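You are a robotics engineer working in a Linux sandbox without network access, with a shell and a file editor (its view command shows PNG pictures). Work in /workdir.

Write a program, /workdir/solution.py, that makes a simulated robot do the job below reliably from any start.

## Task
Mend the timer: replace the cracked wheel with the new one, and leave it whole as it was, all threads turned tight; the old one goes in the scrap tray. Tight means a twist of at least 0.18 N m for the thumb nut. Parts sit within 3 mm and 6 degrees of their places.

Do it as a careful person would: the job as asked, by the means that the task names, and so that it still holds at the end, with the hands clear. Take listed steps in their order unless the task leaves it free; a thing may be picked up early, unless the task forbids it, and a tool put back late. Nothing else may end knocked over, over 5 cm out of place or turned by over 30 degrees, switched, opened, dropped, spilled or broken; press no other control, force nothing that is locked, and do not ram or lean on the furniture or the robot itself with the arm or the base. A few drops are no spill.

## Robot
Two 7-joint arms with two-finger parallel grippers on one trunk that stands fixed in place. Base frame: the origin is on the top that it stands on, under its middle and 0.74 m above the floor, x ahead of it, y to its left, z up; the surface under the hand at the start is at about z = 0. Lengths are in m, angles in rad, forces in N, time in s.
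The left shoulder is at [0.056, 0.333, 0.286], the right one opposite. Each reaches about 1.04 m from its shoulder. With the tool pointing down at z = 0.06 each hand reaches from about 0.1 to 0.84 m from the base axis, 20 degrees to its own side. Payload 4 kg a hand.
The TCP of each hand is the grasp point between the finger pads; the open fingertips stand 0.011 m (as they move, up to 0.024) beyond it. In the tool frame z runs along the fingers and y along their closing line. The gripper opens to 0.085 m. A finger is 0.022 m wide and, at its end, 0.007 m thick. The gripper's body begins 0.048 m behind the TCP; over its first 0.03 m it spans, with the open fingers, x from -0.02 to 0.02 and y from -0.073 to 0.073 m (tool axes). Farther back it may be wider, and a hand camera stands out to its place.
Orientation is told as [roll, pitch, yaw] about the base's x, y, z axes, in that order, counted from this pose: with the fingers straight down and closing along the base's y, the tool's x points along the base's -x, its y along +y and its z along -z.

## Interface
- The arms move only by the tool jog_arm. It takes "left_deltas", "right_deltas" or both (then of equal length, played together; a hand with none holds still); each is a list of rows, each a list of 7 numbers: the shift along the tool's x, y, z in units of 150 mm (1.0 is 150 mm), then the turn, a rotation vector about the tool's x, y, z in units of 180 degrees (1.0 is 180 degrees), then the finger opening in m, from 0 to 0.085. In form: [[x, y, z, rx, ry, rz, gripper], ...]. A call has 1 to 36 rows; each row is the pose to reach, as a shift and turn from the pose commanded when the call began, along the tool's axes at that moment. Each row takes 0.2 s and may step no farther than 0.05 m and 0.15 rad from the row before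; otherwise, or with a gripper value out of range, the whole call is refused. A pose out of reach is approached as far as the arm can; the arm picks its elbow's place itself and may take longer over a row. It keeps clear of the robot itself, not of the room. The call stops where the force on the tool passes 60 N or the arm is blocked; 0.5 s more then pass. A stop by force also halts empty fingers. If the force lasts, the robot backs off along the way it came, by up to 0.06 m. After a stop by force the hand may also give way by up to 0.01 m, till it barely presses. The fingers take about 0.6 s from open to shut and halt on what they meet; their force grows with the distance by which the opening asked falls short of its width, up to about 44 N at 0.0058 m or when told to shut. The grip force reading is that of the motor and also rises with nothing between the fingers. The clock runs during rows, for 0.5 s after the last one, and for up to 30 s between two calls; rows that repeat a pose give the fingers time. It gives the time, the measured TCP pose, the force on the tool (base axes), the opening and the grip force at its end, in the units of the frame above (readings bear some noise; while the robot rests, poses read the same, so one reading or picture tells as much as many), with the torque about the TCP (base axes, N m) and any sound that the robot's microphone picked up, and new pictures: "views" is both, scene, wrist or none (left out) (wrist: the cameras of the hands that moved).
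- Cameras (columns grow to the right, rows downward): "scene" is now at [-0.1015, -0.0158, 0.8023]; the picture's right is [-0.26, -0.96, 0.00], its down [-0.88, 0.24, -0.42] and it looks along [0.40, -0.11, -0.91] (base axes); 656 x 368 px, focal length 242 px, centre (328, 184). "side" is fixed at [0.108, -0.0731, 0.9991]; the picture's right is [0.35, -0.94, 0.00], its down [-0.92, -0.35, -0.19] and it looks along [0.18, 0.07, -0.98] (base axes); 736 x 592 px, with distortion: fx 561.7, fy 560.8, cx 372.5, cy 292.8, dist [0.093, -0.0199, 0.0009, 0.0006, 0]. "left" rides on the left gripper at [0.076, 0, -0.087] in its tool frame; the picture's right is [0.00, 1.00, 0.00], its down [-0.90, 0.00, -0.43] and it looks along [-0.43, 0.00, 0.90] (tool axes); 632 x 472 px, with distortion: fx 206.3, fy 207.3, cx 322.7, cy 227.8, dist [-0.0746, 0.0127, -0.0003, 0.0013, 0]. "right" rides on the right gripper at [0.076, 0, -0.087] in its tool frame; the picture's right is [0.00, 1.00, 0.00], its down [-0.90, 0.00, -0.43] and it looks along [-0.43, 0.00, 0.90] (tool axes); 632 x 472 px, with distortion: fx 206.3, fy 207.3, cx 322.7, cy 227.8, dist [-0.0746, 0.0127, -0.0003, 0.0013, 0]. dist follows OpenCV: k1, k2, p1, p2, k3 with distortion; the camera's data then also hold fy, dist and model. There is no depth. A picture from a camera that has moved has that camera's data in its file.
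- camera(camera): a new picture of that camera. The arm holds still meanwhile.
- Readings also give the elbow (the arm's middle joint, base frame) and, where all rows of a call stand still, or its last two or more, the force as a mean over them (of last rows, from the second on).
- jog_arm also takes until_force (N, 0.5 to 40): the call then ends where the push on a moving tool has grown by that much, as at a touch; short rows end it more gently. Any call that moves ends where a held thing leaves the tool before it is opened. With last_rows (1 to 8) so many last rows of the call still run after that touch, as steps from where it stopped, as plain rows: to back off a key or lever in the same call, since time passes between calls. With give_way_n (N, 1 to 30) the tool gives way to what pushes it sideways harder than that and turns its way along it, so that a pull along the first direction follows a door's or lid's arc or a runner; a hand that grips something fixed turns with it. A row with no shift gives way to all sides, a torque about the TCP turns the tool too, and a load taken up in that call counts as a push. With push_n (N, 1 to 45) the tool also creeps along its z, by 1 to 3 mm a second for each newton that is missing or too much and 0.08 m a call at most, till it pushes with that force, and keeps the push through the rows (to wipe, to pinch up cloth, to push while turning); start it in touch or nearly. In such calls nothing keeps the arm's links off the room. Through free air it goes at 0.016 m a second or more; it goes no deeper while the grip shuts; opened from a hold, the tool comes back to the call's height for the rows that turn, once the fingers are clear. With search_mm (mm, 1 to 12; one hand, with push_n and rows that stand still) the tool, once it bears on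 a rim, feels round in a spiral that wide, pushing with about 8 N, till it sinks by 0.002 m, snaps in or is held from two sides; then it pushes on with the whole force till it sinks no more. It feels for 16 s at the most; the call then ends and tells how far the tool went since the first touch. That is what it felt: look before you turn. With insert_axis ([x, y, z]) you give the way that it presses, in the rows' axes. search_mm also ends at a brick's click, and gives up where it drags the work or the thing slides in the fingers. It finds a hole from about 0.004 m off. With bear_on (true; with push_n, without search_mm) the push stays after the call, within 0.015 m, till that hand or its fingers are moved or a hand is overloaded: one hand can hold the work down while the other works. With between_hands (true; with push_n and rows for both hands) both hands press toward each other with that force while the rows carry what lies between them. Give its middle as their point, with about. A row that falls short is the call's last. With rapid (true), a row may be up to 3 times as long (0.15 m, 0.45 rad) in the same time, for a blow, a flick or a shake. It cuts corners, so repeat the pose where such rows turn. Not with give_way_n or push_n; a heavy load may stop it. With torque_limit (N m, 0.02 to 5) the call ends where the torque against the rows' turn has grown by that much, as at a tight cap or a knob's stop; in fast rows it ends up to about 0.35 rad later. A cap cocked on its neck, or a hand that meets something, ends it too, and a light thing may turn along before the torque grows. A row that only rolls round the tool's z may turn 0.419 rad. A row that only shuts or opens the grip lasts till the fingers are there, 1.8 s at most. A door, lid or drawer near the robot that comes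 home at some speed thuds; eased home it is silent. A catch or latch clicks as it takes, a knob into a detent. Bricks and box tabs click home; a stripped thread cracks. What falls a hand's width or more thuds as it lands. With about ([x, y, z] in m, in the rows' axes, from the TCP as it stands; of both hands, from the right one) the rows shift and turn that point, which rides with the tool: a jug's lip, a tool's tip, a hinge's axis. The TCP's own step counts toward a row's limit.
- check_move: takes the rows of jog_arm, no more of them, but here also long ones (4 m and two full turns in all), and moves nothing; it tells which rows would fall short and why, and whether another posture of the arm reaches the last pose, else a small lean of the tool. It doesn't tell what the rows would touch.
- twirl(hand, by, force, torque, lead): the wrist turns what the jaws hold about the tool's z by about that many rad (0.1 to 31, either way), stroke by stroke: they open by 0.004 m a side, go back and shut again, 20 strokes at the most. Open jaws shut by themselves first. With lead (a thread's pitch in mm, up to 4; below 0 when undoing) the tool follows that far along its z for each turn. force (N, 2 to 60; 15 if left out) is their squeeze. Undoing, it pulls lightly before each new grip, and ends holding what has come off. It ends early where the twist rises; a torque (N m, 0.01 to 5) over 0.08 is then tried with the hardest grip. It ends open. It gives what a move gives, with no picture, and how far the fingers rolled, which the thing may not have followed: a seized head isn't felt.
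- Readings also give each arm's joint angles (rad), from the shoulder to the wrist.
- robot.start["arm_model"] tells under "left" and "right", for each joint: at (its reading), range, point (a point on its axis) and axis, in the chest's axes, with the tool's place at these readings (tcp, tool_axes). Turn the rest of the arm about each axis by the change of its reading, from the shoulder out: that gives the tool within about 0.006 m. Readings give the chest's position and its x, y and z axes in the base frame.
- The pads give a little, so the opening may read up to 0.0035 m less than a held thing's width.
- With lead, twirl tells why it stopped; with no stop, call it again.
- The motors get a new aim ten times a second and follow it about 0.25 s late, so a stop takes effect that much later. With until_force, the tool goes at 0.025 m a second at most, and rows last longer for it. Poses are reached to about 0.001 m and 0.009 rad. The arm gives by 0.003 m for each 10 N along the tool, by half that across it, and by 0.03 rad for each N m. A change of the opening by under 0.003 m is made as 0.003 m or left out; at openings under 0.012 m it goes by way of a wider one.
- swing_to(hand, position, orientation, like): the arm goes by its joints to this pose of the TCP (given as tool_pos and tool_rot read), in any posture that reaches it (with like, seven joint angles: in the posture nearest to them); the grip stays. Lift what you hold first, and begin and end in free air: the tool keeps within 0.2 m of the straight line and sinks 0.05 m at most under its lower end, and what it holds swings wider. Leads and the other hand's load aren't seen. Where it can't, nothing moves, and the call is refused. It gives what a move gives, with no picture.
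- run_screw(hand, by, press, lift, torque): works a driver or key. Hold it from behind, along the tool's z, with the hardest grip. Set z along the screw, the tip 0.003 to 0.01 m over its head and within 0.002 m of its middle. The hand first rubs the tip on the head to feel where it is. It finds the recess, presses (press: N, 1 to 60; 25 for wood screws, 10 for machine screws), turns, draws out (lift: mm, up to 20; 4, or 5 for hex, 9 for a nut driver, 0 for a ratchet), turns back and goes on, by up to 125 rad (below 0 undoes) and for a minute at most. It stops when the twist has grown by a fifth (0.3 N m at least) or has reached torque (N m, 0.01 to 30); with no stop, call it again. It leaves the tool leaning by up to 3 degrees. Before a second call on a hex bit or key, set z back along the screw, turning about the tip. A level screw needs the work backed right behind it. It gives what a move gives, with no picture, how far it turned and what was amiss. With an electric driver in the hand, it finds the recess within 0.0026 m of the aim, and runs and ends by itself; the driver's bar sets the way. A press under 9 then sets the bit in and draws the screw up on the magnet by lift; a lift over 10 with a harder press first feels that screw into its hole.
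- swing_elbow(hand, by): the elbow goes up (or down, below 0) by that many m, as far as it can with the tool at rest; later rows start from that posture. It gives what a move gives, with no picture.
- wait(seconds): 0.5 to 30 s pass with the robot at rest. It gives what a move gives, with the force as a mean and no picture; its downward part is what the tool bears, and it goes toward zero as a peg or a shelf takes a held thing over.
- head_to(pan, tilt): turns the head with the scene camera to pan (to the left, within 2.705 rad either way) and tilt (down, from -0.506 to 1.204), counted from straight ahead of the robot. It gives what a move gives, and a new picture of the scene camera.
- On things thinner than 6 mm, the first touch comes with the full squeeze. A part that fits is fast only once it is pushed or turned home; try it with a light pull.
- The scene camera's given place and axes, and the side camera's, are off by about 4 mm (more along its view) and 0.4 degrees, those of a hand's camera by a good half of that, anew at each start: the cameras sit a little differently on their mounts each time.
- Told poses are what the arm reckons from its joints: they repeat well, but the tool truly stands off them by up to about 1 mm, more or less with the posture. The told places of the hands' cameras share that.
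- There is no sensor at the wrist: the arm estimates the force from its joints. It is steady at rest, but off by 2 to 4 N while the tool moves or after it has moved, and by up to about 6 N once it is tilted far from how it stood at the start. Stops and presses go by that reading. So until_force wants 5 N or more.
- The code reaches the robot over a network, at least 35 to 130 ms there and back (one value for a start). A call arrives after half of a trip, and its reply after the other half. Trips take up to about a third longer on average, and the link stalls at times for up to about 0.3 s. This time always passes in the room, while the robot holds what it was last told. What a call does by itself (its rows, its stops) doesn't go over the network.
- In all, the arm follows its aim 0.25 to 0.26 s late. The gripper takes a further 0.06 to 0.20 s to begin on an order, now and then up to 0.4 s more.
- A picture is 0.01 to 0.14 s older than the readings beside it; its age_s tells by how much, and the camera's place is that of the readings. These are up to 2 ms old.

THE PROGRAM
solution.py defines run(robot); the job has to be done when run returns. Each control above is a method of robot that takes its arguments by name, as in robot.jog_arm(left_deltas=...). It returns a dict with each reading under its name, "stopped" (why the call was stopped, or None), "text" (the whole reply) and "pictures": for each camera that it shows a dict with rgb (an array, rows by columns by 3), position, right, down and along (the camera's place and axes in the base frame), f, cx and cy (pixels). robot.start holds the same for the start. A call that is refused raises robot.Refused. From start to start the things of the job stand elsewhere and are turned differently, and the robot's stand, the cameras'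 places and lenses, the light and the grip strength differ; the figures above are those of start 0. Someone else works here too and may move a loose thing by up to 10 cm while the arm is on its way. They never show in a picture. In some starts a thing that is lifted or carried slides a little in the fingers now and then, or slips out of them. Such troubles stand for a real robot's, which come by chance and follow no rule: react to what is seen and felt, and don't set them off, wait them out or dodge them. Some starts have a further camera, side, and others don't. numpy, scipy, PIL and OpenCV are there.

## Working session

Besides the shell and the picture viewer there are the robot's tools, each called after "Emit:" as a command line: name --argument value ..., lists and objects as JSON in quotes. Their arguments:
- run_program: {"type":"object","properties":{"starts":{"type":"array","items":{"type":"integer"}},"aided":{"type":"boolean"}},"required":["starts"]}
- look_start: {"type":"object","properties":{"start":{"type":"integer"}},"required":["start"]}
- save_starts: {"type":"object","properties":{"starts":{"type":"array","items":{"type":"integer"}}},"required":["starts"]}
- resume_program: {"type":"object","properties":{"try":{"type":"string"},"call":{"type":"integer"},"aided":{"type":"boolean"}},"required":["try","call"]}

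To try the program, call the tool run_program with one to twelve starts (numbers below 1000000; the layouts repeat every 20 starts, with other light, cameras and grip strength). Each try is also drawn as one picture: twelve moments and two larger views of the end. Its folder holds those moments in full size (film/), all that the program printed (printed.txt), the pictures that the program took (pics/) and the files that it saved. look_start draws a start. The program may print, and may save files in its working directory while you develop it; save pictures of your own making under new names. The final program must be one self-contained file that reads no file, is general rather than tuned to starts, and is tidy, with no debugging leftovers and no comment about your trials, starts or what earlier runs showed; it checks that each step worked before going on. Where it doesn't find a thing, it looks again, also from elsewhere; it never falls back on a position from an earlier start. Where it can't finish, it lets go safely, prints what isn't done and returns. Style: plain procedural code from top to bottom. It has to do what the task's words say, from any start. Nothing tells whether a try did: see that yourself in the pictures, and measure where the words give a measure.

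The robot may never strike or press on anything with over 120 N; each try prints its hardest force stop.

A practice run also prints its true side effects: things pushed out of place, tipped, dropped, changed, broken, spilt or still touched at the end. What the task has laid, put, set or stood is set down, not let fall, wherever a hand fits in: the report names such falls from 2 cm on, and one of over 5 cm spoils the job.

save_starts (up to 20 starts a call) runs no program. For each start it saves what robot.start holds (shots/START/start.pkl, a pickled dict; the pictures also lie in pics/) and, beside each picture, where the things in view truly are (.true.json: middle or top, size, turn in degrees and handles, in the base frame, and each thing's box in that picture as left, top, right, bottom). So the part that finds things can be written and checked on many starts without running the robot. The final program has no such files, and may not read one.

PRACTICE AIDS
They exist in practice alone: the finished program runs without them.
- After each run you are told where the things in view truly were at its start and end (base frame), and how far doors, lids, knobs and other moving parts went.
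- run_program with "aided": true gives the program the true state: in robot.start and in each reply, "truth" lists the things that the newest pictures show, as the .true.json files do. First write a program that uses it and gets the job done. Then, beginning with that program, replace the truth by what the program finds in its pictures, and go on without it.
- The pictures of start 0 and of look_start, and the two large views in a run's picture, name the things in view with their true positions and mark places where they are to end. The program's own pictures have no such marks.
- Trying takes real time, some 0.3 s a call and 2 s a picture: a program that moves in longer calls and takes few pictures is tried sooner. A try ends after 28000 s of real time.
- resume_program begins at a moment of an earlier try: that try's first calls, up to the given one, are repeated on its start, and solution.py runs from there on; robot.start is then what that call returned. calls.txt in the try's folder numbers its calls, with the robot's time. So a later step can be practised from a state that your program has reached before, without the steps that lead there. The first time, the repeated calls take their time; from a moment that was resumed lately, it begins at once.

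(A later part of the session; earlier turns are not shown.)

```bash
cd /workdir; sed -n 770,945p runs/012_start0/log.txt | grep -v " wait " | cut -c1-230
```

```text
    mark 0.991 [-0.0272  0.1231  0.    ]
    timer [0.2377 0.0995 0.    ] 0.09
    ring [0.2831 0.0997 0.1066] r 12.8 of 12.55 misfit 0.24
    in hand right nut [-0.0167  0.0031 -0.0001]
#400 jog_ r6 t740.6 [0.2385, 0.0192, 0.1103] [0.0, 0.003, 0.696] F[1.9, 3.0, -0.4] Mz 0.25 w 0.0248 
        TRUE thumb nut ([0.239, 0.019, 0.09], -178.0, 0)
#401 jog_ r1 t741.3 [0.2383, 0.0196, 0.11] [0.0, 0.004, 0.695] F[1.7, 3.0, -0.1] Mz 0.31 w 0.0248 
        TRUE thumb nut ([0.238, 0.02, 0.09], -178.0, 1)
#402 jog_ r2 t742.3 [0.2382, 0.0198, 0.1029] [0.0, 0.004, 0.696] F[-0.1, 1.1, -0.6] Mz 0.2 w 0.0248 until_force
        TRUE thumb nut ([0.239, 0.179, 0.061], 125.0, 0)
        TRUE thumb nut ([0.238, 0.02, 0.083], -178.0, 1)
    line_up [0.0649 0.0278 5.9   ]
#403 jog_ r1 t743.0 [0.2382, 0.0199, 0.1012] [0.0, 0.004, 0.705] F[-0.2, 1.2, 1.1] Mz 0.27 w 0.0248 
        TRUE thumb nut ([0.238, 0.02, 0.081], -177.0, 1)
    line_up [0.0649 0.1278 4.2   ]
#404 jog_ r1 t743.8 [0.2379, 0.0197, 0.0989] [0.001, -0.009, 0.695] F[0.7, 2.6, 0.9] Mz 0.28 w 0.0248 
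        TRUE thumb nut ([0.239, 0.179, 0.061], 125.0, 0)
        TRUE thumb nut ([0.238, 0.02, 0.079], -178.0, 0)
    line_up [-0.2351 -0.0722  1.9   ]
#405 jog_ r1 t744.5 [0.2382, 0.0194, 0.0968] [0.0, 0.005, 0.696] F[0.9, 2.3, 2.6] Mz 0.15 w 0.0248 
        TRUE thumb nut ([0.238, 0.02, 0.077], -178.0, 1)
    line_up [ 0.0649 -0.3722 -0.2   ]
#406 jog_ r10 t746.5 [0.2388, 0.0192, 0.0867] [0.0, 0.004, 0.695] F[0.9, 0.8, -1.5] Mz 0.19 w 0.0248 until_force STOP stopped in row 7 (right hand): the force on the tool changed by as much as was asked; the commanded pose now l
        TRUE thumb nut ([0.239, 0.179, 0.061], 125.0, 0)
        TRUE thumb nut ([0.239, 0.019, 0.067], -178.0, 0)
#407 jog_ r6 t747.7 [0.2388, 0.0192, 0.0867] [0.0, 0.004, 0.695] F[0.6, -0.2, 1.5] Mz 0.18 w 0.0248 until_force STOP stopped in row 3 (right hand): the force on the tool changed by as much as was asked; the commanded pose now l
    lowered right nut [ 0.6649 -0.5722  5.7   ]
#408 jog_ r16 t751.8 [0.2391, 0.0193, 0.0863] [0.002, 0.0, 2.792] F[4.4, 0.1, 3.1] Mz 0.08 w 0.0248 torque_limit
        TRUE thumb nut ([0.239, 0.019, 0.066], -57.0, 0)
#409 jog_ r13 t756.0 [0.2387, 0.0201, 0.0859] [-0.001, 0.004, 0.705] F[1.8, 0.7, 0.9] Mz 0.29 w 0.038 
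        TRUE thumb nut ([0.239, 0.179, 0.061], 125.0, 0)
#410 jog_ r1 t756.7 [0.2376, 0.02, 0.0857] [-0.002, 0.004, 0.704] F[2.0, 0.0, 0.8] Mz 0.26 w 0.038 
#411 jog_ r16 t761.5 [0.2395, 0.0192, 0.0852] [0.0, 0.005, 2.785] F[4.6, -2.0, -0.7] Mz 0.18 w 0.0256 torque_limit
        TRUE thumb nut ([0.239, 0.019, 0.066], 62.0, 0)
#412 jog_ r13 t766.1 [0.2382, 0.0206, 0.0849] [0.002, -0.002, 0.703] F[1.8, 0.7, 0.5] Mz 0.12 w 0.0376 
        TRUE thumb nut ([0.239, 0.019, 0.066], 61.0, 0)
#413 jog_ r1 t766.8 [0.238, 0.0205, 0.085] [0.0, -0.002, 0.7] F[1.9, 0.7, 0.5] Mz 0.12 w 0.0376 
        TRUE thumb nut ([0.239, 0.179, 0.061], 125.0, 0)
#414 jog_ r16 t771.6 [0.2388, 0.0195, 0.0847] [0.003, 0.0, 2.791] F[2.2, -1.6, -0.7] Mz 0.07 w 0.026 torque_limit
        TRUE thumb nut ([0.239, 0.019, 0.065], -179.0, 0)
#415 jog_ r13 t775.6 [0.238, 0.0206, 0.0841] [0.004, -0.003, 0.708] F[-0.5, 0.6, -0.7] Mz 0.08 w 0.0376 
        TRUE thumb nut ([0.239, 0.019, 0.065], -178.0, 0)
#416 jog_ r1 t776.4 [0.2378, 0.0201, 0.0842] [0.002, -0.004, 0.703] F[-0.4, 1.9, -0.6] Mz 0.03 w 0.0376 
        TRUE thumb nut ([0.239, 0.179, 0.061], 125.0, 0)
#417 jog_ r16 t782.9 [0.2393, 0.0192, 0.0836] [-0.004, 0.005, 2.793] F[3.4, -1.8, -0.6] Mz 0.17 w 0.0248 torque_limit
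        TRUE thumb nut ([0.239, 0.019, 0.064], -57.0, 0)
#418 jog_ r13 t787.4 [0.2378, 0.0199, 0.0829] [0.005, -0.002, 0.701] F[0.8, 1.7, 1.5] Mz 0.33 w 0.038 
#419 jog_ r1 t788.2 [0.2376, 0.0197, 0.0829] [0.003, -0.002, 0.7] F[0.7, 1.7, 1.5] Mz 0.33 w 0.038 
#420 jog_ r16 t792.4 [0.2397, 0.0191, 0.0824] [-0.002, 0.007, 2.788] F[3.2, -3.4, -1.2] Mz 0.2 w 0.0256 torque_limit
        TRUE thumb nut ([0.239, 0.019, 0.064], 62.0, 0)
#421 jog_ r13 t797.0 [0.2381, 0.0207, 0.0824] [0.005, -0.002, 0.702] F[0.6, 1.0, 0.6] Mz -0.09 w 0.0376 
        TRUE thumb nut ([0.239, 0.179, 0.061], 125.0, 0)
#422 jog_ r1 t797.8 [0.2379, 0.0204, 0.0824] [0.003, 0.0, 0.7] F[1.1, 1.0, 0.5] Mz -0.01 w 0.0376 
#423 jog_ r16 t804.9 [0.2389, 0.0194, 0.0817] [0.002, 0.003, 2.792] F[2.4, -3.0, 0.2] Mz 0.17 w 0.026 torque_limit
        TRUE thumb nut ([0.239, 0.019, 0.063], -178.0, 0)
#424 jog_ r13 t809.0 [0.2378, 0.02, 0.0819] [0.0, 0.0, 0.703] F[2.2, 2.5, 1.6] Mz 0.1 w 0.0376 
#425 jog_ r1 t809.8 [0.2378, 0.0199, 0.082] [-0.002, 0.0, 0.702] F[2.1, 2.5, 1.5] Mz 0.1 w 0.0376 
#426 jog_ r16 t815.0 [0.2394, 0.0192, 0.0814] [-0.002, 0.007, 2.793] F[3.0, -2.4, 1.1] Mz 0.09 w 0.0248 torque_limit
        TRUE thumb nut ([0.239, 0.019, 0.062], -57.0, 0)
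#427 jog_ r13 t819.9 [0.2382, 0.0204, 0.0816] [0.0, 0.002, 0.709] F[-0.1, 0.4, 0.2] Mz -0.03 w 0.0376 
        TRUE thumb nut ([0.239, 0.179, 0.061], 125.0, 0)
#428 jog_ r1 t820.6 [0.2378, 0.0204, 0.0814] [-0.002, 0.003, 0.704] F[0.0, 0.5, 0.4] Mz 0.09 w 0.0376 
#429 jog_ r16 t825.2 [0.2392, 0.0193, 0.0807] [0.0, 0.007, 2.789] F[2.3, -3.2, -0.8] Mz 0.18 w 0.0256 torque_limit
        TRUE thumb nut ([0.239, 0.019, 0.062], 61.0, 0)
#430 jog_ r13 t829.9 [0.2378, 0.02, 0.0806] [0.004, -0.004, 0.705] F[1.8, 1.4, 1.3] Mz 0.28 w 0.0376 
#431 jog_ r1 t830.6 [0.2378, 0.0201, 0.0806] [0.002, -0.003, 0.703] F[1.8, 1.6, 1.1] Mz 0.29 w 0.0376 
#432 jog_ r16 t834.8 [0.2392, 0.0192, 0.0799] [0.0, 0.005, 2.791] F[1.9, -3.5, -0.2] Mz 0.42 w 0.026 torque_limit
        TRUE thumb nut ([0.239, 0.019, 0.061], -179.0, 0)
#433 jog_ r13 t839.1 [0.2373, 0.0205, 0.0808] [0.0, -0.002, 0.705] F[0.1, 2.2, -0.6] Mz 0.2 w 0.0376 
        TRUE thumb nut ([0.239, 0.179, 0.061], 125.0, 0)
#434 jog_ r1 t839.9 [0.2372, 0.0204, 0.0808] [-0.002, -0.002, 0.701] F[0.3, 2.4, -0.5] Mz 0.2 w 0.0376 
#435 jog_ r16 t841.4 [0.237, 0.019, 0.0803] [0.0, 0.003, 0.211] F[1.6, 0.9, -0.1] Mz 0.1 w 0.0252 torque_limit STOP stopped in row 5 (right hand): the torque grew by the amount asked; the commanded pose is now the measured one
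        TRUE thumb nut ([0.239, 0.019, 0.061], 159.0, 0)
#436 jog_ r7 t843.4 [0.2385, 0.0195, 0.0803] [-0.002, 0.001, 0.07] F[1.2, 1.4, -0.5] Mz 0.54 w 0.0256 
        TRUE thumb nut ([0.239, 0.019, 0.061], 158.0, 0)
        TRUE thumb nut ([0.239, 0.179, 0.061], 125.0, 0)
    twist 0.15416666666666667 idle [0.08, 0.18, 0.07, 0.17, 0.2, 0.17, 0.09, 0.18, 0.42]
#445 jog_ r3 t853.1 [0.2386, 0.0192, 0.0802] [0.001, 0.004, 0.698] F[1.8, 2.9, -0.1] Mz 0.2 w 0.0376 
#446 jog_ r1 t853.9 [0.2391, 0.0202, 0.081] [0.0, 0.004, 0.695] F[1.4, 1.9, -0.7] Mz 0.24 w 0.0376 
#447 jog_ r16 t855.7 [0.2384, 0.0195, 0.08] [-0.002, 0.002, 0.152] F[0.1, 1.9, 0.6] Mz 0.03 w 0.0252 torque_limit STOP stopped in row 4 (right hand): the torque grew by the amount asked; the commanded pose is now the measured one
#448 jog_ r7 t857.7 [0.2384, 0.0196, 0.0799] [-0.002, 0.002, 0.011] F[2.0, 0.8, 1.8] Mz 0.64 w 0.026 
        TRUE thumb nut ([0.239, 0.019, 0.061], 157.0, 0)
    twist 0.17666666666666664 idle [0.08, 0.18, 0.07, 0.17, 0.2, 0.17, 0.09, 0.18, 0.42]
#457 jog_ r4 t867.7 [0.2387, 0.0198, 0.0801] [-0.003, 0.005, 0.709] F[0.6, 1.5, 1.0] Mz 0.26 w 0.0376 
#458 jog_ r1 t868.4 [0.2385, 0.0199, 0.081] [-0.004, -0.005, 0.705] F[0.1, 1.3, -0.1] Mz 0.13 w 0.0376 
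#459 jog_ r16 t870.4 [0.2378, 0.0189, 0.0804] [-0.002, 0.002, 0.196] F[0.1, 2.0, -0.9] Mz 0.14 w 0.0248 torque_limit STOP stopped in row 4 (right hand): the torque grew by the amount asked; the commanded pose is now the measured o
#460 jog_ r7 t872.3 [0.238, 0.0194, 0.0801] [-0.002, 0.003, 0.058] F[1.7, 1.8, -0.6] Mz 0.64 w 0.0256 
        TRUE thumb nut ([0.239, 0.019, 0.061], 156.0, 0)
        TRUE thumb nut ([0.239, 0.179, 0.061], 125.0, 0)
    twist 0.19291666666666663 idle [0.08, 0.18, 0.07, 0.17, 0.2, 0.17, 0.09, 0.18, 0.42]
#469 jog_ r3 t882.0 [0.2383, 0.0194, 0.0804] [0.0, 0.004, 0.704] F[0.5, 0.9, -1.0] Mz 0.21 w 0.0376 
#470 jog_ r1 t882.8 [0.2383, 0.0199, 0.0801] [-0.002, 0.004, 0.7] F[0.3, 1.1, 0.2] Mz 0.12 w 0.0376 
#471 jog_ r16 t884.6 [0.2374, 0.0192, 0.0793] [-0.003, 0.002, 0.138] F[2.0, -0.8, 0.6] Mz 0.14 w 0.0252 torque_limit STOP stopped in row 4 (right hand): the torque grew by the amount asked; the commanded pose is now the measured o
#472 jog_ r7 t886.6 [0.2371, 0.0194, 0.0792] [-0.003, 0.005, 0.0] F[0.3, -0.1, 2.5] Mz 0.55 w 0.0256 
        TRUE thumb nut ([0.239, 0.019, 0.061], 155.0, 0)
    twist 0.15041666666666664 idle [0.08, 0.18, 0.07, 0.17, 0.2, 0.17, 0.09, 0.18, 0.42]
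#481 jog_ r4 t896.5 [0.2376, 0.0192, 0.0796] [0.002, 0.002, 0.701] F[-0.1, -0.3, -0.9] Mz 0.02 w 0.0372 
#482 jog_ r1 t897.2 [0.2381, 0.0194, 0.0806] [0.002, 0.002, 0.698] F[0.0, -0.9, -0.9] Mz 0.01 w 0.0372 
#483 jog_ r16 t898.6 [0.2385, 0.0192, 0.0807] [-0.002, 0.002, 0.702] F[0.6, 0.0, -0.3] Mz 0.18 w 0.0256 torque_limit STOP stopped in row 2 (right hand): the torque grew by the amount asked; the commanded pose is now the measured o
#484 jog_ r7 t900.5 [0.2382, 0.0191, 0.0805] [-0.002, 0.002, 0.555] F[2.9, 1.5, -1.1] Mz 0.53 w 0.026 
    twist 0.1741666666666667 idle [0.08, 0.18, 0.07, 0.17, 0.2, 0.17, 0.09, 0.18, 0.42]
#493 jog_ r2 t910.3 [0.2386, 0.019, 0.0806] [-0.001, 0.002, 0.702] F[0.8, 1.1, -0.8] Mz 0.22 w 0.0376 
#494 jog_ r1 t911.3 [0.2374, 0.019, 0.0803] [-0.002, 0.002, 0.7] F[1.0, 0.7, -1.3] Mz 0.23 w 0.0376 
#495 jog_ r16 t913.9 [0.2376, 0.0192, 0.0802] [0.0, 0.004, 0.145] F[0.5, 2.3, -0.2] Mz -0.05 w 0.0248 torque_limit STOP stopped in row 5 (right hand): the torque grew by the amount asked; the commanded pose is now the measured one
#496 jog_ r7 t915.8 [0.237, 0.0194, 0.0801] [0.0, 0.003, -0.003] F[1.7, 0.8, 1.5] Mz 0.6 w 0.0256 
        TRUE thumb nut ([0.239, 0.019, 0.061], 154.0, 0)
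        TRUE thumb nut ([0.239, 0.179, 0.061], 125.0, 0)
    twist 0.21416666666666667 idle [0.08, 0.18, 0.07, 0.17, 0.2, 0.17, 0.09, 0.18, 0.42]
#505 jog_ r4 t925.7 [0.2374, 0.0185, 0.0797] [0.004, 0.002, 0.696] F[-0.4, 1.3, 1.1] Mz 0.01 w 0.0376 
#506 jog_ r1 t926.5 [0.2381, 0.0195, 0.0806] [0.002, 0.002, 0.696] F[-1.7, 1.6, 0.1] Mz 0.27 w 0.0376 
#507 jog_ r16 t930.7 [0.2388, 0.0197, 0.0802] [0.003, 0.002, -1.234] F[1.8, 0.5, -0.8] Mz 0.08 w 0.0256 torque_limit STOP stopped in row 10 (right hand): the torque grew by the amount asked; the commanded pose is now the measured 
#508 jog_ r7 t932.6 [0.2387, 0.0206, 0.0801] [0.001, 0.002, -1.379] F[2.2, 1.2, -0.3] Mz 0.51 w 0.026 
        TRUE thumb nut ([0.239, 0.019, 0.061], 153.0, 0)
    twist 0.12291666666666667 idle [0.08, 0.18, 0.07, 0.17, 0.2, 0.17, 0.09, 0.18, 0.42]
#517 jog_ r7 t944.4 [0.2374, 0.0203, 0.0789] [0.004, -0.004, 0.696] F[1.9, 0.9, 0.3] Mz 0.19 w 0.0376 
#518 jog_ r1 t945.9 [0.2379, 0.0202, 0.0802] [0.004, -0.004, 0.696] F[2.1, 0.9, -0.7] Mz 0.11 w 0.0376 
    !!!!! the right nut does not get tight
#519 jog_ r3 t947.0 [0.2376, 0.0194, 0.1097] [0.004, -0.004, 0.696] F[0.9, 2.5, -2.8] Mz 0.13 w 0.0376 
    ===== screw the right nut on
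#520 jog_ r6 t948.8 [0.2824, 0.1001, 0.1197] [-0.002, -0.004, 0.004] F[0.5, 0.2, -0.8] Mz 0.26 w 0.0376 
```

```bash
cd /workdir; grep -A9 "^#436\|^#448\|^#460\|^#472" runs/012_start0/log.txt | grep "^#" | cut -c1-130; sed -n 944,1121p runs/012_start0/log.txt | grep -v " wait \|TRUE\|ring" | cut -c1-190 | awk 'NR>14' | head -90;  sed -n 690,731p runs/012_start0/log.txt | cut -c1-190
```

```text
#436 jog_ r7 t843.4 [0.2385, 0.0195, 0.0803] [-0.002, 0.001, 0.07] F[1.2, 1.4, -0.5] Mz 0.54 w 0.0256 
#437 wait r0 t844.4 [0.2385, 0.0195, 0.0803] [-0.002, 0.002, 0.064] F[2.4, -0.3, 1.4] Mz 0.42 w 0.0256 
#438 wait r0 t845.5 [0.2385, 0.0195, 0.0803] [-0.002, 0.002, 0.061] F[0.9, 1.4, -0.4] Mz 0.38 w 0.0256 
#439 wait r0 t846.5 [0.2385, 0.0195, 0.0803] [-0.002, 0.002, 0.061] F[1.2, 0.9, -0.4] Mz 0.22 w 0.0256 
#440 wait r0 t847.6 [0.2385, 0.0195, 0.0802] [-0.002, 0.002, 0.061] F[0.8, -0.6, 0.2] Mz 0.41 w 0.0256 
#441 wait r0 t848.6 [0.2385, 0.0195, 0.0802] [-0.002, 0.002, 0.061] F[1.4, 1.3, -0.5] Mz 0.19 w 0.0256 
#442 wait r0 t849.6 [0.2385, 0.0195, 0.0802] [-0.002, 0.002, 0.061] F[0.6, -0.2, -0.1] Mz 0.41 w 0.0256 
#443 wait r0 t850.7 [0.2385, 0.0195, 0.0802] [-0.002, 0.002, 0.061] F[0.7, 1.0, -0.4] Mz 0.35 w 0.0256 
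#448 jog_ r7 t857.7 [0.2384, 0.0196, 0.0799] [-0.002, 0.002, 0.011] F[2.0, 0.8, 1.8] Mz 0.64 w 0.026 
#449 wait r0 t858.7 [0.2384, 0.0196, 0.0799] [-0.002, 0.002, 0.007] F[2.4, 1.8, 1.3] Mz 0.34 w 0.026 
#450 wait r0 t859.8 [0.2384, 0.0196, 0.0799] [-0.002, 0.002, 0.005] F[1.6, 1.8, 0.2] Mz 0.43 w 0.026 
#451 wait r0 t860.8 [0.2384, 0.0196, 0.0799] [-0.002, 0.002, 0.005] F[2.3, 1.2, 1.9] Mz 0.33 w 0.026 
#452 wait r0 t861.8 [0.2384, 0.0196, 0.0798] [-0.002, 0.002, 0.005] F[2.3, 2.8, 0.2] Mz 0.21 w 0.026 
#453 wait r0 t862.9 [0.2385, 0.0196, 0.0798] [-0.002, 0.002, 0.003] F[1.8, 1.1, 0.2] Mz 0.45 w 0.026 
#454 wait r0 t863.9 [0.2385, 0.0196, 0.0798] [-0.002, 0.002, 0.003] F[2.4, 1.9, 1.0] Mz 0.27 w 0.026 
#455 wait r0 t865.0 [0.2385, 0.0196, 0.0798] [-0.002, 0.002, 0.003] F[1.9, 2.7, 0.2] Mz 0.35 w 0.026 
#456 wait r0 t866.1 [0.2385, 0.0196, 0.0798] [-0.002, 0.002, 0.003] F[1.8, 1.1, 0.2] Mz 0.42 w 0.026 
#460 jog_ r7 t872.3 [0.238, 0.0194, 0.0801] [-0.002, 0.003, 0.058] F[1.7, 1.8, -0.6] Mz 0.64 w 0.0256 
#461 wait r0 t873.4 [0.238, 0.0194, 0.0801] [-0.002, 0.004, 0.051] F[2.2, 2.7, -0.1] Mz 0.36 w 0.0256 
#462 wait r0 t874.4 [0.238, 0.0194, 0.08] [-0.002, 0.003, 0.049] F[1.7, 2.3, -1.5] Mz 0.43 w 0.0256 
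#463 wait r0 t875.4 [0.238, 0.0194, 0.08] [-0.002, 0.003, 0.049] F[2.2, 2.3, 0.1] Mz 0.29 w 0.0256 
#464 wait r0 t876.5 [0.238, 0.0194, 0.08] [-0.002, 0.003, 0.049] F[1.6, 2.2, -1.5] Mz 0.42 w 0.0256 
#465 wait r0 t877.5 [0.238, 0.0194, 0.0799] [-0.002, 0.003, 0.049] F[1.5, 3.2, -1.3] Mz 0.39 w 0.0256 
#466 wait r0 t878.6 [0.238, 0.0194, 0.0799] [0.0, 0.003, 0.049] F[2.3, 2.9, -0.8] Mz 0.29 w 0.0256 
#467 wait r0 t879.6 [0.238, 0.0194, 0.0799] [-0.002, 0.003, 0.049] F[2.1, 2.0, 0.2] Mz 0.35 w 0.0256 
#472 jog_ r7 t886.6 [0.2371, 0.0194, 0.0792] [-0.003, 0.005, 0.0] F[0.3, -0.1, 2.5] Mz 0.55 w 0.0256 
#473 wait r0 t887.6 [0.2371, 0.0194, 0.0791] [-0.003, 0.005, -0.005] F[-0.3, 0.4, 1.7] Mz 0.44 w 0.0256 
#474 wait r0 t888.7 [0.2372, 0.0194, 0.0791] [-0.004, 0.005, -0.007] F[-0.1, 1.3, 1.8] Mz 0.3 w 0.0256 
#475 wait r0 t889.7 [0.2372, 0.0194, 0.0791] [-0.004, 0.005, -0.009] F[0.0, 0.3, 2.6] Mz 0.27 w 0.0256 
#476 wait r0 t890.7 [0.2372, 0.0194, 0.0791] [-0.005, 0.005, -0.009] F[-0.5, -0.5, 2.1] Mz 0.39 w 0.0256 
#477 wait r0 t891.8 [0.2372, 0.0194, 0.079] [-0.005, 0.005, -0.009] F[-0.5, 0.4, 1.9] Mz 0.32 w 0.0256 
#478 wait r0 t892.8 [0.2373, 0.0193, 0.079] [-0.005, 0.005, -0.009] F[-0.5, 1.0, 2.0] Mz 0.29 w 0.0256 
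#479 wait r0 t893.9 [0.2373, 0.0194, 0.079] [-0.004, 0.005, -0.009] F[-0.2, 0.7, 1.7] Mz 0.38 w 0.0256 
#480 wait r0 t894.9 [0.2373, 0.0194, 0.0789] [-0.002, 0.005, -0.009] F[0.0, 0.7, 1.9] Mz 0.2 w 0.0256 
#528 jog_ r14 t963.4 [0.2381, 0.0198, 0.1097] [0.0, -0.006, 0.7] F[0.6, 3.0, 0.4] Mz 0.2 w 0.0376 
#529 jog_ r1 t964.2 [0.238, 0.0199, 0.11] [0.0, -0.007, 0.696] F[0.9, 3.0, 0.3] Mz 0.2 w 0.0376 
#530 jog_ r5 t965.8 [0.2375, 0.0201, 0.0864] [0.0, -0.005, 0.698] F[-0.7, 2.2, 1.3] Mz 0.29 w 0.0376 until_force
    line_up [-0.68    0.377   5.0917]
#531 jog_ r1 t966.5 [0.2382, 0.0189, 0.0852] [-0.001, 0.005, 0.696] F[-0.7, 1.8, 2.1] Mz 0.16 w 0.0376 
    line_up [ 0.02   -0.823   3.8917]
#532 jog_ r1 t967.3 [0.2381, 0.0206, 0.0841] [-0.002, 0.0, 0.698] F[0.5, 1.7, 1.5] Mz 0.09 w 0.0376 
    line_up [-0.08    0.877   2.7917]
#533 jog_ r1 t968.0 [0.2386, 0.0196, 0.0809] [0.006, -0.005, 0.705] F[-0.1, 1.7, 0.3] Mz 0.16 w 0.0376 
    line_up [ 0.42   -0.123  -0.4083]
#534 jog_ r16 t969.4 [0.2378, 0.0186, 0.0805] [0.003, -0.002, 0.675] F[0.5, -0.7, 2.1] Mz 0.14 w 0.0256 torque_limit STOP stopped in row 3 (right hand): the torque grew by the amount asked; 
#535 jog_ r7 t971.4 [0.239, 0.0193, 0.0805] [0.002, 0.0, 0.539] F[2.4, -0.2, 0.0] Mz 0.52 w 0.026 
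    twist 0.12625 idle []
#544 jog_ r2 t981.1 [0.239, 0.0193, 0.0805] [0.003, 0.0, 0.703] F[0.3, 0.9, -1.1] Mz 0.24 w 0.0376 
#545 jog_ r1 t981.8 [0.2398, 0.0203, 0.0815] [0.003, -0.002, 0.702] F[-1.2, 0.8, -1.7] Mz 0.17 w 0.0376 
#546 jog_ r16 t983.2 [0.2387, 0.0192, 0.0803] [0.0, 0.002, 0.684] F[2.6, -1.4, 0.5] Mz 0.04 w 0.0252 torque_limit STOP stopped in row 3 (right hand): the torque grew by the amount asked; the
#547 jog_ r7 t985.2 [0.2401, 0.02, 0.0804] [0.002, -0.004, 0.541] F[1.8, 0.6, 0.0] Mz 0.58 w 0.026 
    twist 0.16875000000000004 idle []
#556 jog_ r2 t994.7 [0.2396, 0.0203, 0.0805] [0.002, -0.003, 0.7] F[1.4, 1.4, -1.1] Mz 0.24 w 0.0376 
#557 jog_ r1 t995.4 [0.2395, 0.0202, 0.0813] [0.002, -0.003, 0.7] F[1.2, 1.8, -0.6] Mz 0.11 w 0.0376 
#558 jog_ r16 t996.9 [0.2392, 0.0194, 0.0811] [0.0, -0.002, 0.662] F[-0.7, 0.3, 1.2] Mz 0.12 w 0.0252 torque_limit STOP stopped in row 3 (right hand): the torque grew by the amount asked; th
#559 jog_ r7 t998.8 [0.2399, 0.0198, 0.081] [0.003, -0.002, 0.517] F[0.3, -0.8, -0.1] Mz 0.54 w 0.026 
    twist 0.15000000000000005 idle []
#568 jog_ r2 t1008.3 [0.2402, 0.0201, 0.0817] [0.002, -0.002, 0.704] F[1.2, 2.2, -0.4] Mz 0.13 w 0.0376 
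#569 jog_ r1 t1009.1 [0.2385, 0.0202, 0.081] [0.002, 0.0, 0.702] F[2.1, 1.6, 0.7] Mz 0.09 w 0.0376 
#570 jog_ r16 t1010.5 [0.2381, 0.0188, 0.0808] [-0.002, 0.002, 0.676] F[-1.0, -0.6, -0.5] Mz 0.33 w 0.0252 torque_limit STOP stopped in row 3 (right hand): the torque grew by the amount aske
#571 jog_ r7 t1012.5 [0.2393, 0.0196, 0.0809] [0.0, 0.0, 0.526] F[3.0, -0.3, -0.9] Mz 0.49 w 0.026 
    twist 0.09000000000000002 idle []
#580 jog_ r2 t1022.0 [0.2393, 0.0197, 0.081] [0.0, 0.0, 0.7] F[1.5, 0.7, -0.3] Mz 0.11 w 0.0376 
#581 jog_ r1 t1022.7 [0.2397, 0.0208, 0.0808] [0.0, 0.0, 0.696] F[0.7, 0.8, -0.8] Mz 0.14 w 0.0376 
#582 jog_ r16 t1023.9 [0.2394, 0.0199, 0.0805] [-0.006, 0.002, 0.693] F[-0.5, -1.6, -0.8] Mz 0.2 w 0.0252 torque_limit STOP stopped in row 3 (right hand): the torque grew by the amount asked
#583 jog_ r7 t1025.8 [0.2399, 0.0202, 0.0805] [-0.006, -0.002, 0.545] F[2.5, 2.1, -0.9] Mz 0.47 w 0.0256 
    twist 0.06125 idle []
#592 jog_ r2 t1035.3 [0.2407, 0.02, 0.0804] [-0.005, -0.002, 0.693] F[0.8, 1.0, 0.3] Mz 0.09 w 0.0376 
#593 jog_ r1 t1036.1 [0.2391, 0.0201, 0.0814] [0.0, -0.007, 0.698] F[1.5, 1.3, 1.0] Mz 0.1 w 0.0376 
#594 jog_ r16 t1037.5 [0.2386, 0.0193, 0.0808] [0.0, 0.002, 0.676] F[0.4, -0.6, 1.8] Mz 0.16 w 0.0252 torque_limit STOP stopped in row 3 (right hand): the torque grew by the amount asked; th
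#595 jog_ r7 t1039.4 [0.2393, 0.0199, 0.0809] [-0.002, 0.002, 0.532] F[2.4, 1.9, 0.0] Mz 0.58 w 0.0256 
    twist 0.18875 idle []
#604 jog_ r2 t1049.1 [0.2396, 0.0199, 0.0807] [0.0, 0.0, 0.7] F[0.5, 2.0, -0.5] Mz 0.11 w 0.0376 
#605 jog_ r1 t1049.9 [0.2394, 0.02, 0.0808] [0.0, 0.0, 0.698] F[0.4, 2.0, -0.9] Mz 0.11 w 0.0376 
#606 jog_ r16 t1051.3 [0.2388, 0.0192, 0.0804] [-0.003, 0.001, 0.677] F[-1.1, 0.2, -0.3] Mz 0.21 w 0.0252 torque_limit STOP stopped in row 3 (right hand): the torque grew by the amount asked
#607 jog_ r7 t1053.2 [0.239, 0.0192, 0.0803] [-0.002, 0.005, 0.529] F[1.0, 2.3, 0.1] Mz 0.53 w 0.0256 
    twist 0.1575 idle []
#616 jog_ r2 t1062.8 [0.2396, 0.0195, 0.0805] [0.0, 0.006, 0.696] F[-0.8, 2.4, -0.2] Mz 0.03 w 0.0376 
#617 jog_ r1 t1063.5 [0.2384, 0.0205, 0.0801] [-0.002, 0.005, 0.693] F[-0.3, 2.8, -1.0] Mz 0.08 w 0.0376 
#618 jog_ r16 t1065.0 [0.2385, 0.019, 0.0811] [0.0, 0.0, 0.634] F[-1.0, -2.5, 1.5] Mz 0.1 w 0.0252 torque_limit STOP stopped in row 3 (right hand): the torque grew by the amount asked; the c
#619 jog_ r7 t1066.9 [0.2392, 0.0196, 0.0811] [-0.002, -0.002, 0.488] F[1.5, 1.8, 1.0] Mz 0.52 w 0.026 
    twist 0.155 idle []
#628 jog_ r2 t1076.6 [0.2391, 0.0197, 0.0813] [0.0, -0.003, 0.707] F[0.7, 0.7, 0.4] Mz 0.0 w 0.0376 
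#629 jog_ r1 t1077.4 [0.2393, 0.0205, 0.0812] [-0.002, -0.004, 0.703] F[0.6, 0.0, 0.9] Mz 0.19 w 0.0376 
#630 jog_ r16 t1078.8 [0.2386, 0.0191, 0.081] [-0.004, -0.002, 0.663] F[0.4, -0.4, -0.9] Mz 0.35 w 0.0252 torque_limit STOP stopped in row 3 (right hand): the torque grew by the amount asked
#631 jog_ r7 t1080.8 [0.2398, 0.0197, 0.0809] [-0.004, -0.002, 0.518] F[1.6, 0.6, 0.8] Mz 0.42 w 0.0256 
    twist 0.02375000000000002 idle []
#640 jog_ r2 t1090.5 [0.2401, 0.0196, 0.0808] [-0.004, -0.003, 0.694] F[-0.7, 1.1, -1.1] Mz 0.01 w 0.0376 
#641 jog_ r1 t1091.2 [0.2387, 0.021, 0.0806] [-0.004, -0.003, 0.693] F[-0.6, 1.2, -0.9] Mz 0.1 w 0.0376 
#642 jog_ r16 t1092.6 [0.2385, 0.0189, 0.0808] [-0.002, 0.005, 0.66] F[-0.8, -1.3, 0.1] Mz 0.3 w 0.0248 torque_limit STOP stopped in row 3 (right hand): the torque grew by the amount asked; 
#643 jog_ r7 t1094.6 [0.2397, 0.02, 0.0805] [-0.002, 0.005, 0.524] F[-0.2, 1.6, 0.1] Mz 0.75 w 0.0256 
    twist 0.3474999999999999 idle []
#652 jog_ r1 t1104.2 [0.2396, 0.0199, 0.0803] [0.002, -0.007, 0.508] F[0.3, 1.3, -1.4] Mz 0.03 w 0.0376 
#653 jog_ r3 t1105.3 [0.2395, 0.0198, 0.1109] [0.004, -0.007, 0.506] F[0.6, 2.4, -0.9] Mz 0.16 w 0.0376 
#654 jog_ r5 t1106.9 [0.2391, 0.0205, 0.1103] [0.002, -0.005, 0.004] F[0.6, 1.2, -0.3] Mz 0.14 w 0.0853 
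#655 camera
#656 jog_ r12 t1109.9 [0.2389, 0.0208, 0.1097] [0.004, 0.004, -1.571] F[1.2, 1.8, 0.9] Mz 0.25 w 0.0853 
#657 jog_ r13 t1113.1 [0.2393, 0.0213, 0.1098] [-0.005, 0.003, -3.136] F[0.7, 2.6, 0.3] Mz -0.05 w 0.0853 
#658 camera
    coarse [0.2385 0.0185 0.0588]
    measured right nut [0.2379 0.019  0.0547] 0.0
    ===== press the knob on
#350 jog_ r2 t669.6 [0.2389, 0.1795, 0.081] [0.0, 0.0, 0.707] F[0.1, 0.5, -0.7] Mz -0.02 w 0.0376 
#351 jog_ r1 t670.4 [0.2388, 0.1796, 0.081] [0.0, 0.0, 0.705] F[0.2, 0.7, -0.6] Mz -0.03 w 0.0376 
#352 jog_ r16 t671.6 [0.238, 0.1793, 0.0806] [0.0, 0.002, 0.647] F[0.0, 0.3, 0.9] Mz -0.12 w 0.026 torque_limit STOP stopped in row 3 (right hand): the torque grew by the amount asked; the c
#353 jog_ r7 t673.6 [0.2392, 0.1798, 0.0805] [0.004, 0.0, 0.502] F[-0.2, 0.8, 0.3] Mz 0.14 w 0.0256 
#354 wait r0 t674.6 [0.2392, 0.1798, 0.0804] [0.002, 0.0, 0.498] F[0.2, -0.3, 1.5] Mz -0.07 w 0.0256 
#355 wait r0 t675.7 [0.2392, 0.1798, 0.0804] [0.001, -0.001, 0.496] F[-0.2, 1.1, 0.4] Mz 0.05 w 0.0256 
#356 wait r0 t676.8 [0.2392, 0.1798, 0.0804] [0.001, -0.001, 0.496] F[0.3, -0.1, 0.4] Mz -0.08 w 0.0256 
#357 wait r0 t677.8 [0.2392, 0.1798, 0.0804] [0.001, -0.001, 0.496] F[-0.4, 1.1, 0.1] Mz -0.17 w 0.0256 
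#358 wait r0 t678.9 [0.2392, 0.1798, 0.0803] [0.001, -0.001, 0.496] F[0.0, 0.8, 0.0] Mz -0.01 w 0.0256 
#359 wait r0 t679.9 [0.2392, 0.1798, 0.0803] [0.001, -0.001, 0.496] F[0.4, -0.3, 1.0] Mz -0.16 w 0.0256 
#360 wait r0 t680.9 [0.2392, 0.1798, 0.0803] [0.001, -0.001, 0.496] F[0.1, -0.2, 1.1] Mz -0.26 w 0.0256 
#361 wait r0 t682.0 [0.2392, 0.1798, 0.0803] [0.001, -0.001, 0.496] F[-0.2, 1.2, 0.2] Mz 0.01 w 0.0256 
    twist -0.26180555555555557 idle [0.13, 0.28, 0.12, 0.13, 0.14, 0.16, 0.06, 0.22, 0.34]
#362 jog_ r2 t683.3 [0.2392, 0.1798, 0.0804] [0.004, 0.0, 0.703] F[-1.0, 0.4, -1.0] Mz 0.14 w 0.0376 
#363 jog_ r1 t684.1 [0.239, 0.1801, 0.0807] [0.004, 0.0, 0.702] F[-0.9, 0.6, -1.0] Mz 0.15 w 0.0376 
#364 jog_ r16 t686.1 [0.239, 0.1795, 0.0805] [0.002, 0.004, 0.269] F[-0.7, 2.2, -1.9] Mz 0.0 w 0.0252 torque_limit STOP stopped in row 4 (right hand): the torque grew by the amount asked; th
#365 jog_ r7 t688.2 [0.2388, 0.1795, 0.0804] [0.0, 0.005, 0.126] F[0.4, -0.6, 0.1] Mz 0.74 w 0.0256 
#366 wait r0 t689.2 [0.2389, 0.1795, 0.0804] [0.0, 0.007, 0.12] F[-0.8, 1.0, -0.7] Mz 0.55 w 0.0256 
        TRUE thumb nut ([0.239, 0.179, 0.061], 125.0, 0)
        TRUE thumb nut ([0.231, -0.08, 0.007], 109.0, 0)
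#367 wait r0 t690.2 [0.2389, 0.1795, 0.0804] [0.0, 0.007, 0.119] F[-0.6, -0.6, 0.6] Mz 0.5 w 0.0256 
#368 wait r0 t691.3 [0.2389, 0.1795, 0.0803] [0.0, 0.007, 0.119] F[-1.0, -0.5, 0.4] Mz 0.48 w 0.0256 
#369 wait r0 t692.3 [0.2389, 0.1795, 0.0803] [0.0, 0.007, 0.119] F[-0.7, 0.9, -0.7] Mz 0.44 w 0.0256 
#370 wait r0 t693.4 [0.2389, 0.1795, 0.0803] [0.0, 0.007, 0.119] F[-0.6, -0.6, 0.4] Mz 0.51 w 0.0256 
#371 wait r0 t694.4 [0.239, 0.1795, 0.0803] [0.0, 0.007, 0.119] F[-1.2, 0.4, -0.8] Mz 0.52 w 0.0256 
#372 wait r0 t695.5 [0.239, 0.1795, 0.0802] [0.0, 0.007, 0.119] F[-0.3, 0.0, 0.2] Mz 0.45 w 0.0256 
#373 wait r0 t696.5 [0.239, 0.1795, 0.0802] [0.0, 0.007, 0.119] F[-1.0, -0.1, -0.6] Mz 0.48 w 0.0256 
    twist 0.3156944444444444 idle [0.13, 0.28, 0.12, 0.13, 0.14, 0.16, 0.06, 0.22, 0.34]
#374 jog_ r1 t697.9 [0.2389, 0.1795, 0.0803] [0.0, -0.002, 0.11] F[3.2, 1.1, -1.6] Mz 0.18 w 0.0376 
#375 jog_ r3 t699.1 [0.239, 0.1792, 0.1102] [-0.002, -0.002, 0.108] F[-0.1, 0.5, -0.7] Mz 0.36 w 0.0376 
#376 jog_ r2 t700.5 [0.2387, 0.1796, 0.1104] [0.0, 0.0, 0.0] F[0.5, 1.2, -0.4] Mz 0.08 w 0.0853 
#377 camera
#378 jog_ r12 t703.6 [0.2381, 0.1797, 0.1103] [-0.002, -0.005, -1.571] F[-0.5, 1.6, -0.9] Mz 0.32 w 0.0853 
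#379 jog_ r13 t706.7 [0.2382, 0.1795, 0.1104] [-0.002, -0.002, 3.14] F[1.5, 1.2, -0.6] Mz 0.22 w 0.0853 
#380 camera
    coarse [0.2375 0.179  0.0587]
    ring [0.2351 0.1795 0.0727] r 12.48 of 12.55 misfit 0.14
    ring [0.2401 0.1792 0.0727] r 11.98 of 12.55 misfit 0.06
    ring [0.2376 0.1794 0.0684] r 12.9 of 12.55 misfit 0.14
    ring [0.2376 0.1793 0.0684] r 12.38 of 12.55 misfit 0.07
    measured left nut [0.2376 0.1793 0.0544] 0.0
    ===== screw the right nut on
```

```bash
cd /workdir; cat runs/012_start0/printed.txt; ls dev; sed -n 1,200p dev/e9.py
```

```text
fit the bridge: the bridge slid in the fingers
screw the right nut on: the right nut does not get tight
The timer is mended.
build
cal.pkl
clear.py
ds.py
e1.py
e10.py
e2.py
e3.py
e4.py
e5.py
e6.py
e7.py
e8.py
e9.py
harness.py
kin.py
lg
lib0.py
main.py
mont.py
def mz(n=12):
    v=[upd(S['robot'].jog_arm(right_deltas=[[0,0,0,0,0,0,S['rightg']]]))['right_moment'][2] for i in range(n)]
    log('   Mz',np.round(np.mean(v),3),np.round(np.std(v),3),'yaw',S['r']['right_tool_rot'][2])
def run(robot):
    init(robot); h='right'; S['rightg']=0.0; S[h]=(pose(h)[0],Rz(-200)@R0)
    c=np.array([0.24,0.0993,0]); Rm=Rz(-90)@R0
    p=c+[0,-0.08,0]; z=0.0805
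    move(h,p+[0,0,z],g=0.036); roll(h,np.radians(160))
    r=act(h,'twirl',hand=h,by=3.0,force=20,torque=0.3,lead=1.0); log(r['text']); S[h]=pose(h); S['rightg']=0.036; tr(('thumb nut',))
    move(h,p+[0,0,z],Rz(-40)@R0,g=0.036); move(h,g=0.0); mz()
    for i in range(8):
        r=roll(h,0.008,hold=1); mz(8); tr(('thumb nut',))
    roll(h,0.3); mz(); tr(('thumb nut',))
    move(h,g=0.036); move(h,p+[0,0,0.12]); 
    q=np.array([0.24,0.27,0])
    move(h,q+[0,0,0.12],R0,g=0.05); move(h,q+[0,0,0.0272],step=0.02); move(h,g=0.0); move(h,q+[0,0,0.12]); move(h,c+[0,0,0.12],Rz(55)@R0); tr(('winding knob',))
    for off in ((0,0),(0.001,0),(0,0.001),(0.002,0),(0,-0.002),(0,0)):
        log('== knob',off)
        o=np.array([*off,0])
        move(h,c+o+[0,0,0.1],step=0.01)
        move(h,c+o+[0,0,0.08],step=0.002,until_force=5); tr(('winding knob','token timer chassis'))
        if off==(0,0) and S.get('k'): break
        S['k']=1
        move(h,c+o+[0,0,0.1],step=0.004)
    for i in range(8):
        r=move(h,S[h][0]+[0,0,-0.002],step=0.002); tr(('winding knob',))
        if 'heard' in r['text']: break
    move(h,c+[0,0,0.082]); move(h,c+[0,0,0.084]); move(h,c+[0,0,0.082]); move(h,g=0.05); move(h,c+[0,0,0.13]); tr(('winding knob',))
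```

```bash
cd /workdir; grep -l twirl runs/*/solution.py; for r in 005 006 007 008 009 010; do echo == $r; ls runs/${r}_start0 | tr '\n' ' '; echo; grep -ih -A3 "twirl" runs/${r}_start0/log.txt runs/${r}_start0/printed.txt 2>/dev/null | cut -c1-420 | head -24; done
```

```text
runs/003_start0/solution.py
runs/004_start8/solution.py
runs/010_start0/solution.py
== 005
calls.txt film film.png log.txt pics printed.txt solution.py 
== 006
calls.txt film film.png log.txt pics printed.txt solution.py 
== 007
calls.txt film film.png log.txt pics printed.txt solution.py 
== 008
calls.txt film film.png log.txt pics printed.txt solution.py 
== 009
calls.txt film film.png log.txt pics printed.txt solution.py 
== 010
calls.txt film film.png log.txt pics printed.txt solution.py 
twirl right t 593.9 aim None pos [0.2396, 0.0195, 0.0797] rot [0.0, 0.0, -0.96] F [1.5, 0.8, -0.2] M [-0.09, 0.03, 0.07] w 0.0376 gf 0.0 stop the twist at the wrist rose to the torque asked for ['fingers rolled: 0.192', 'strokes: 2']
t: 593.9
left_tool_pos: [0.3502, 0.5505, 0.33]
left_tool_rot: [0.002, -0.002, 0.0]
```

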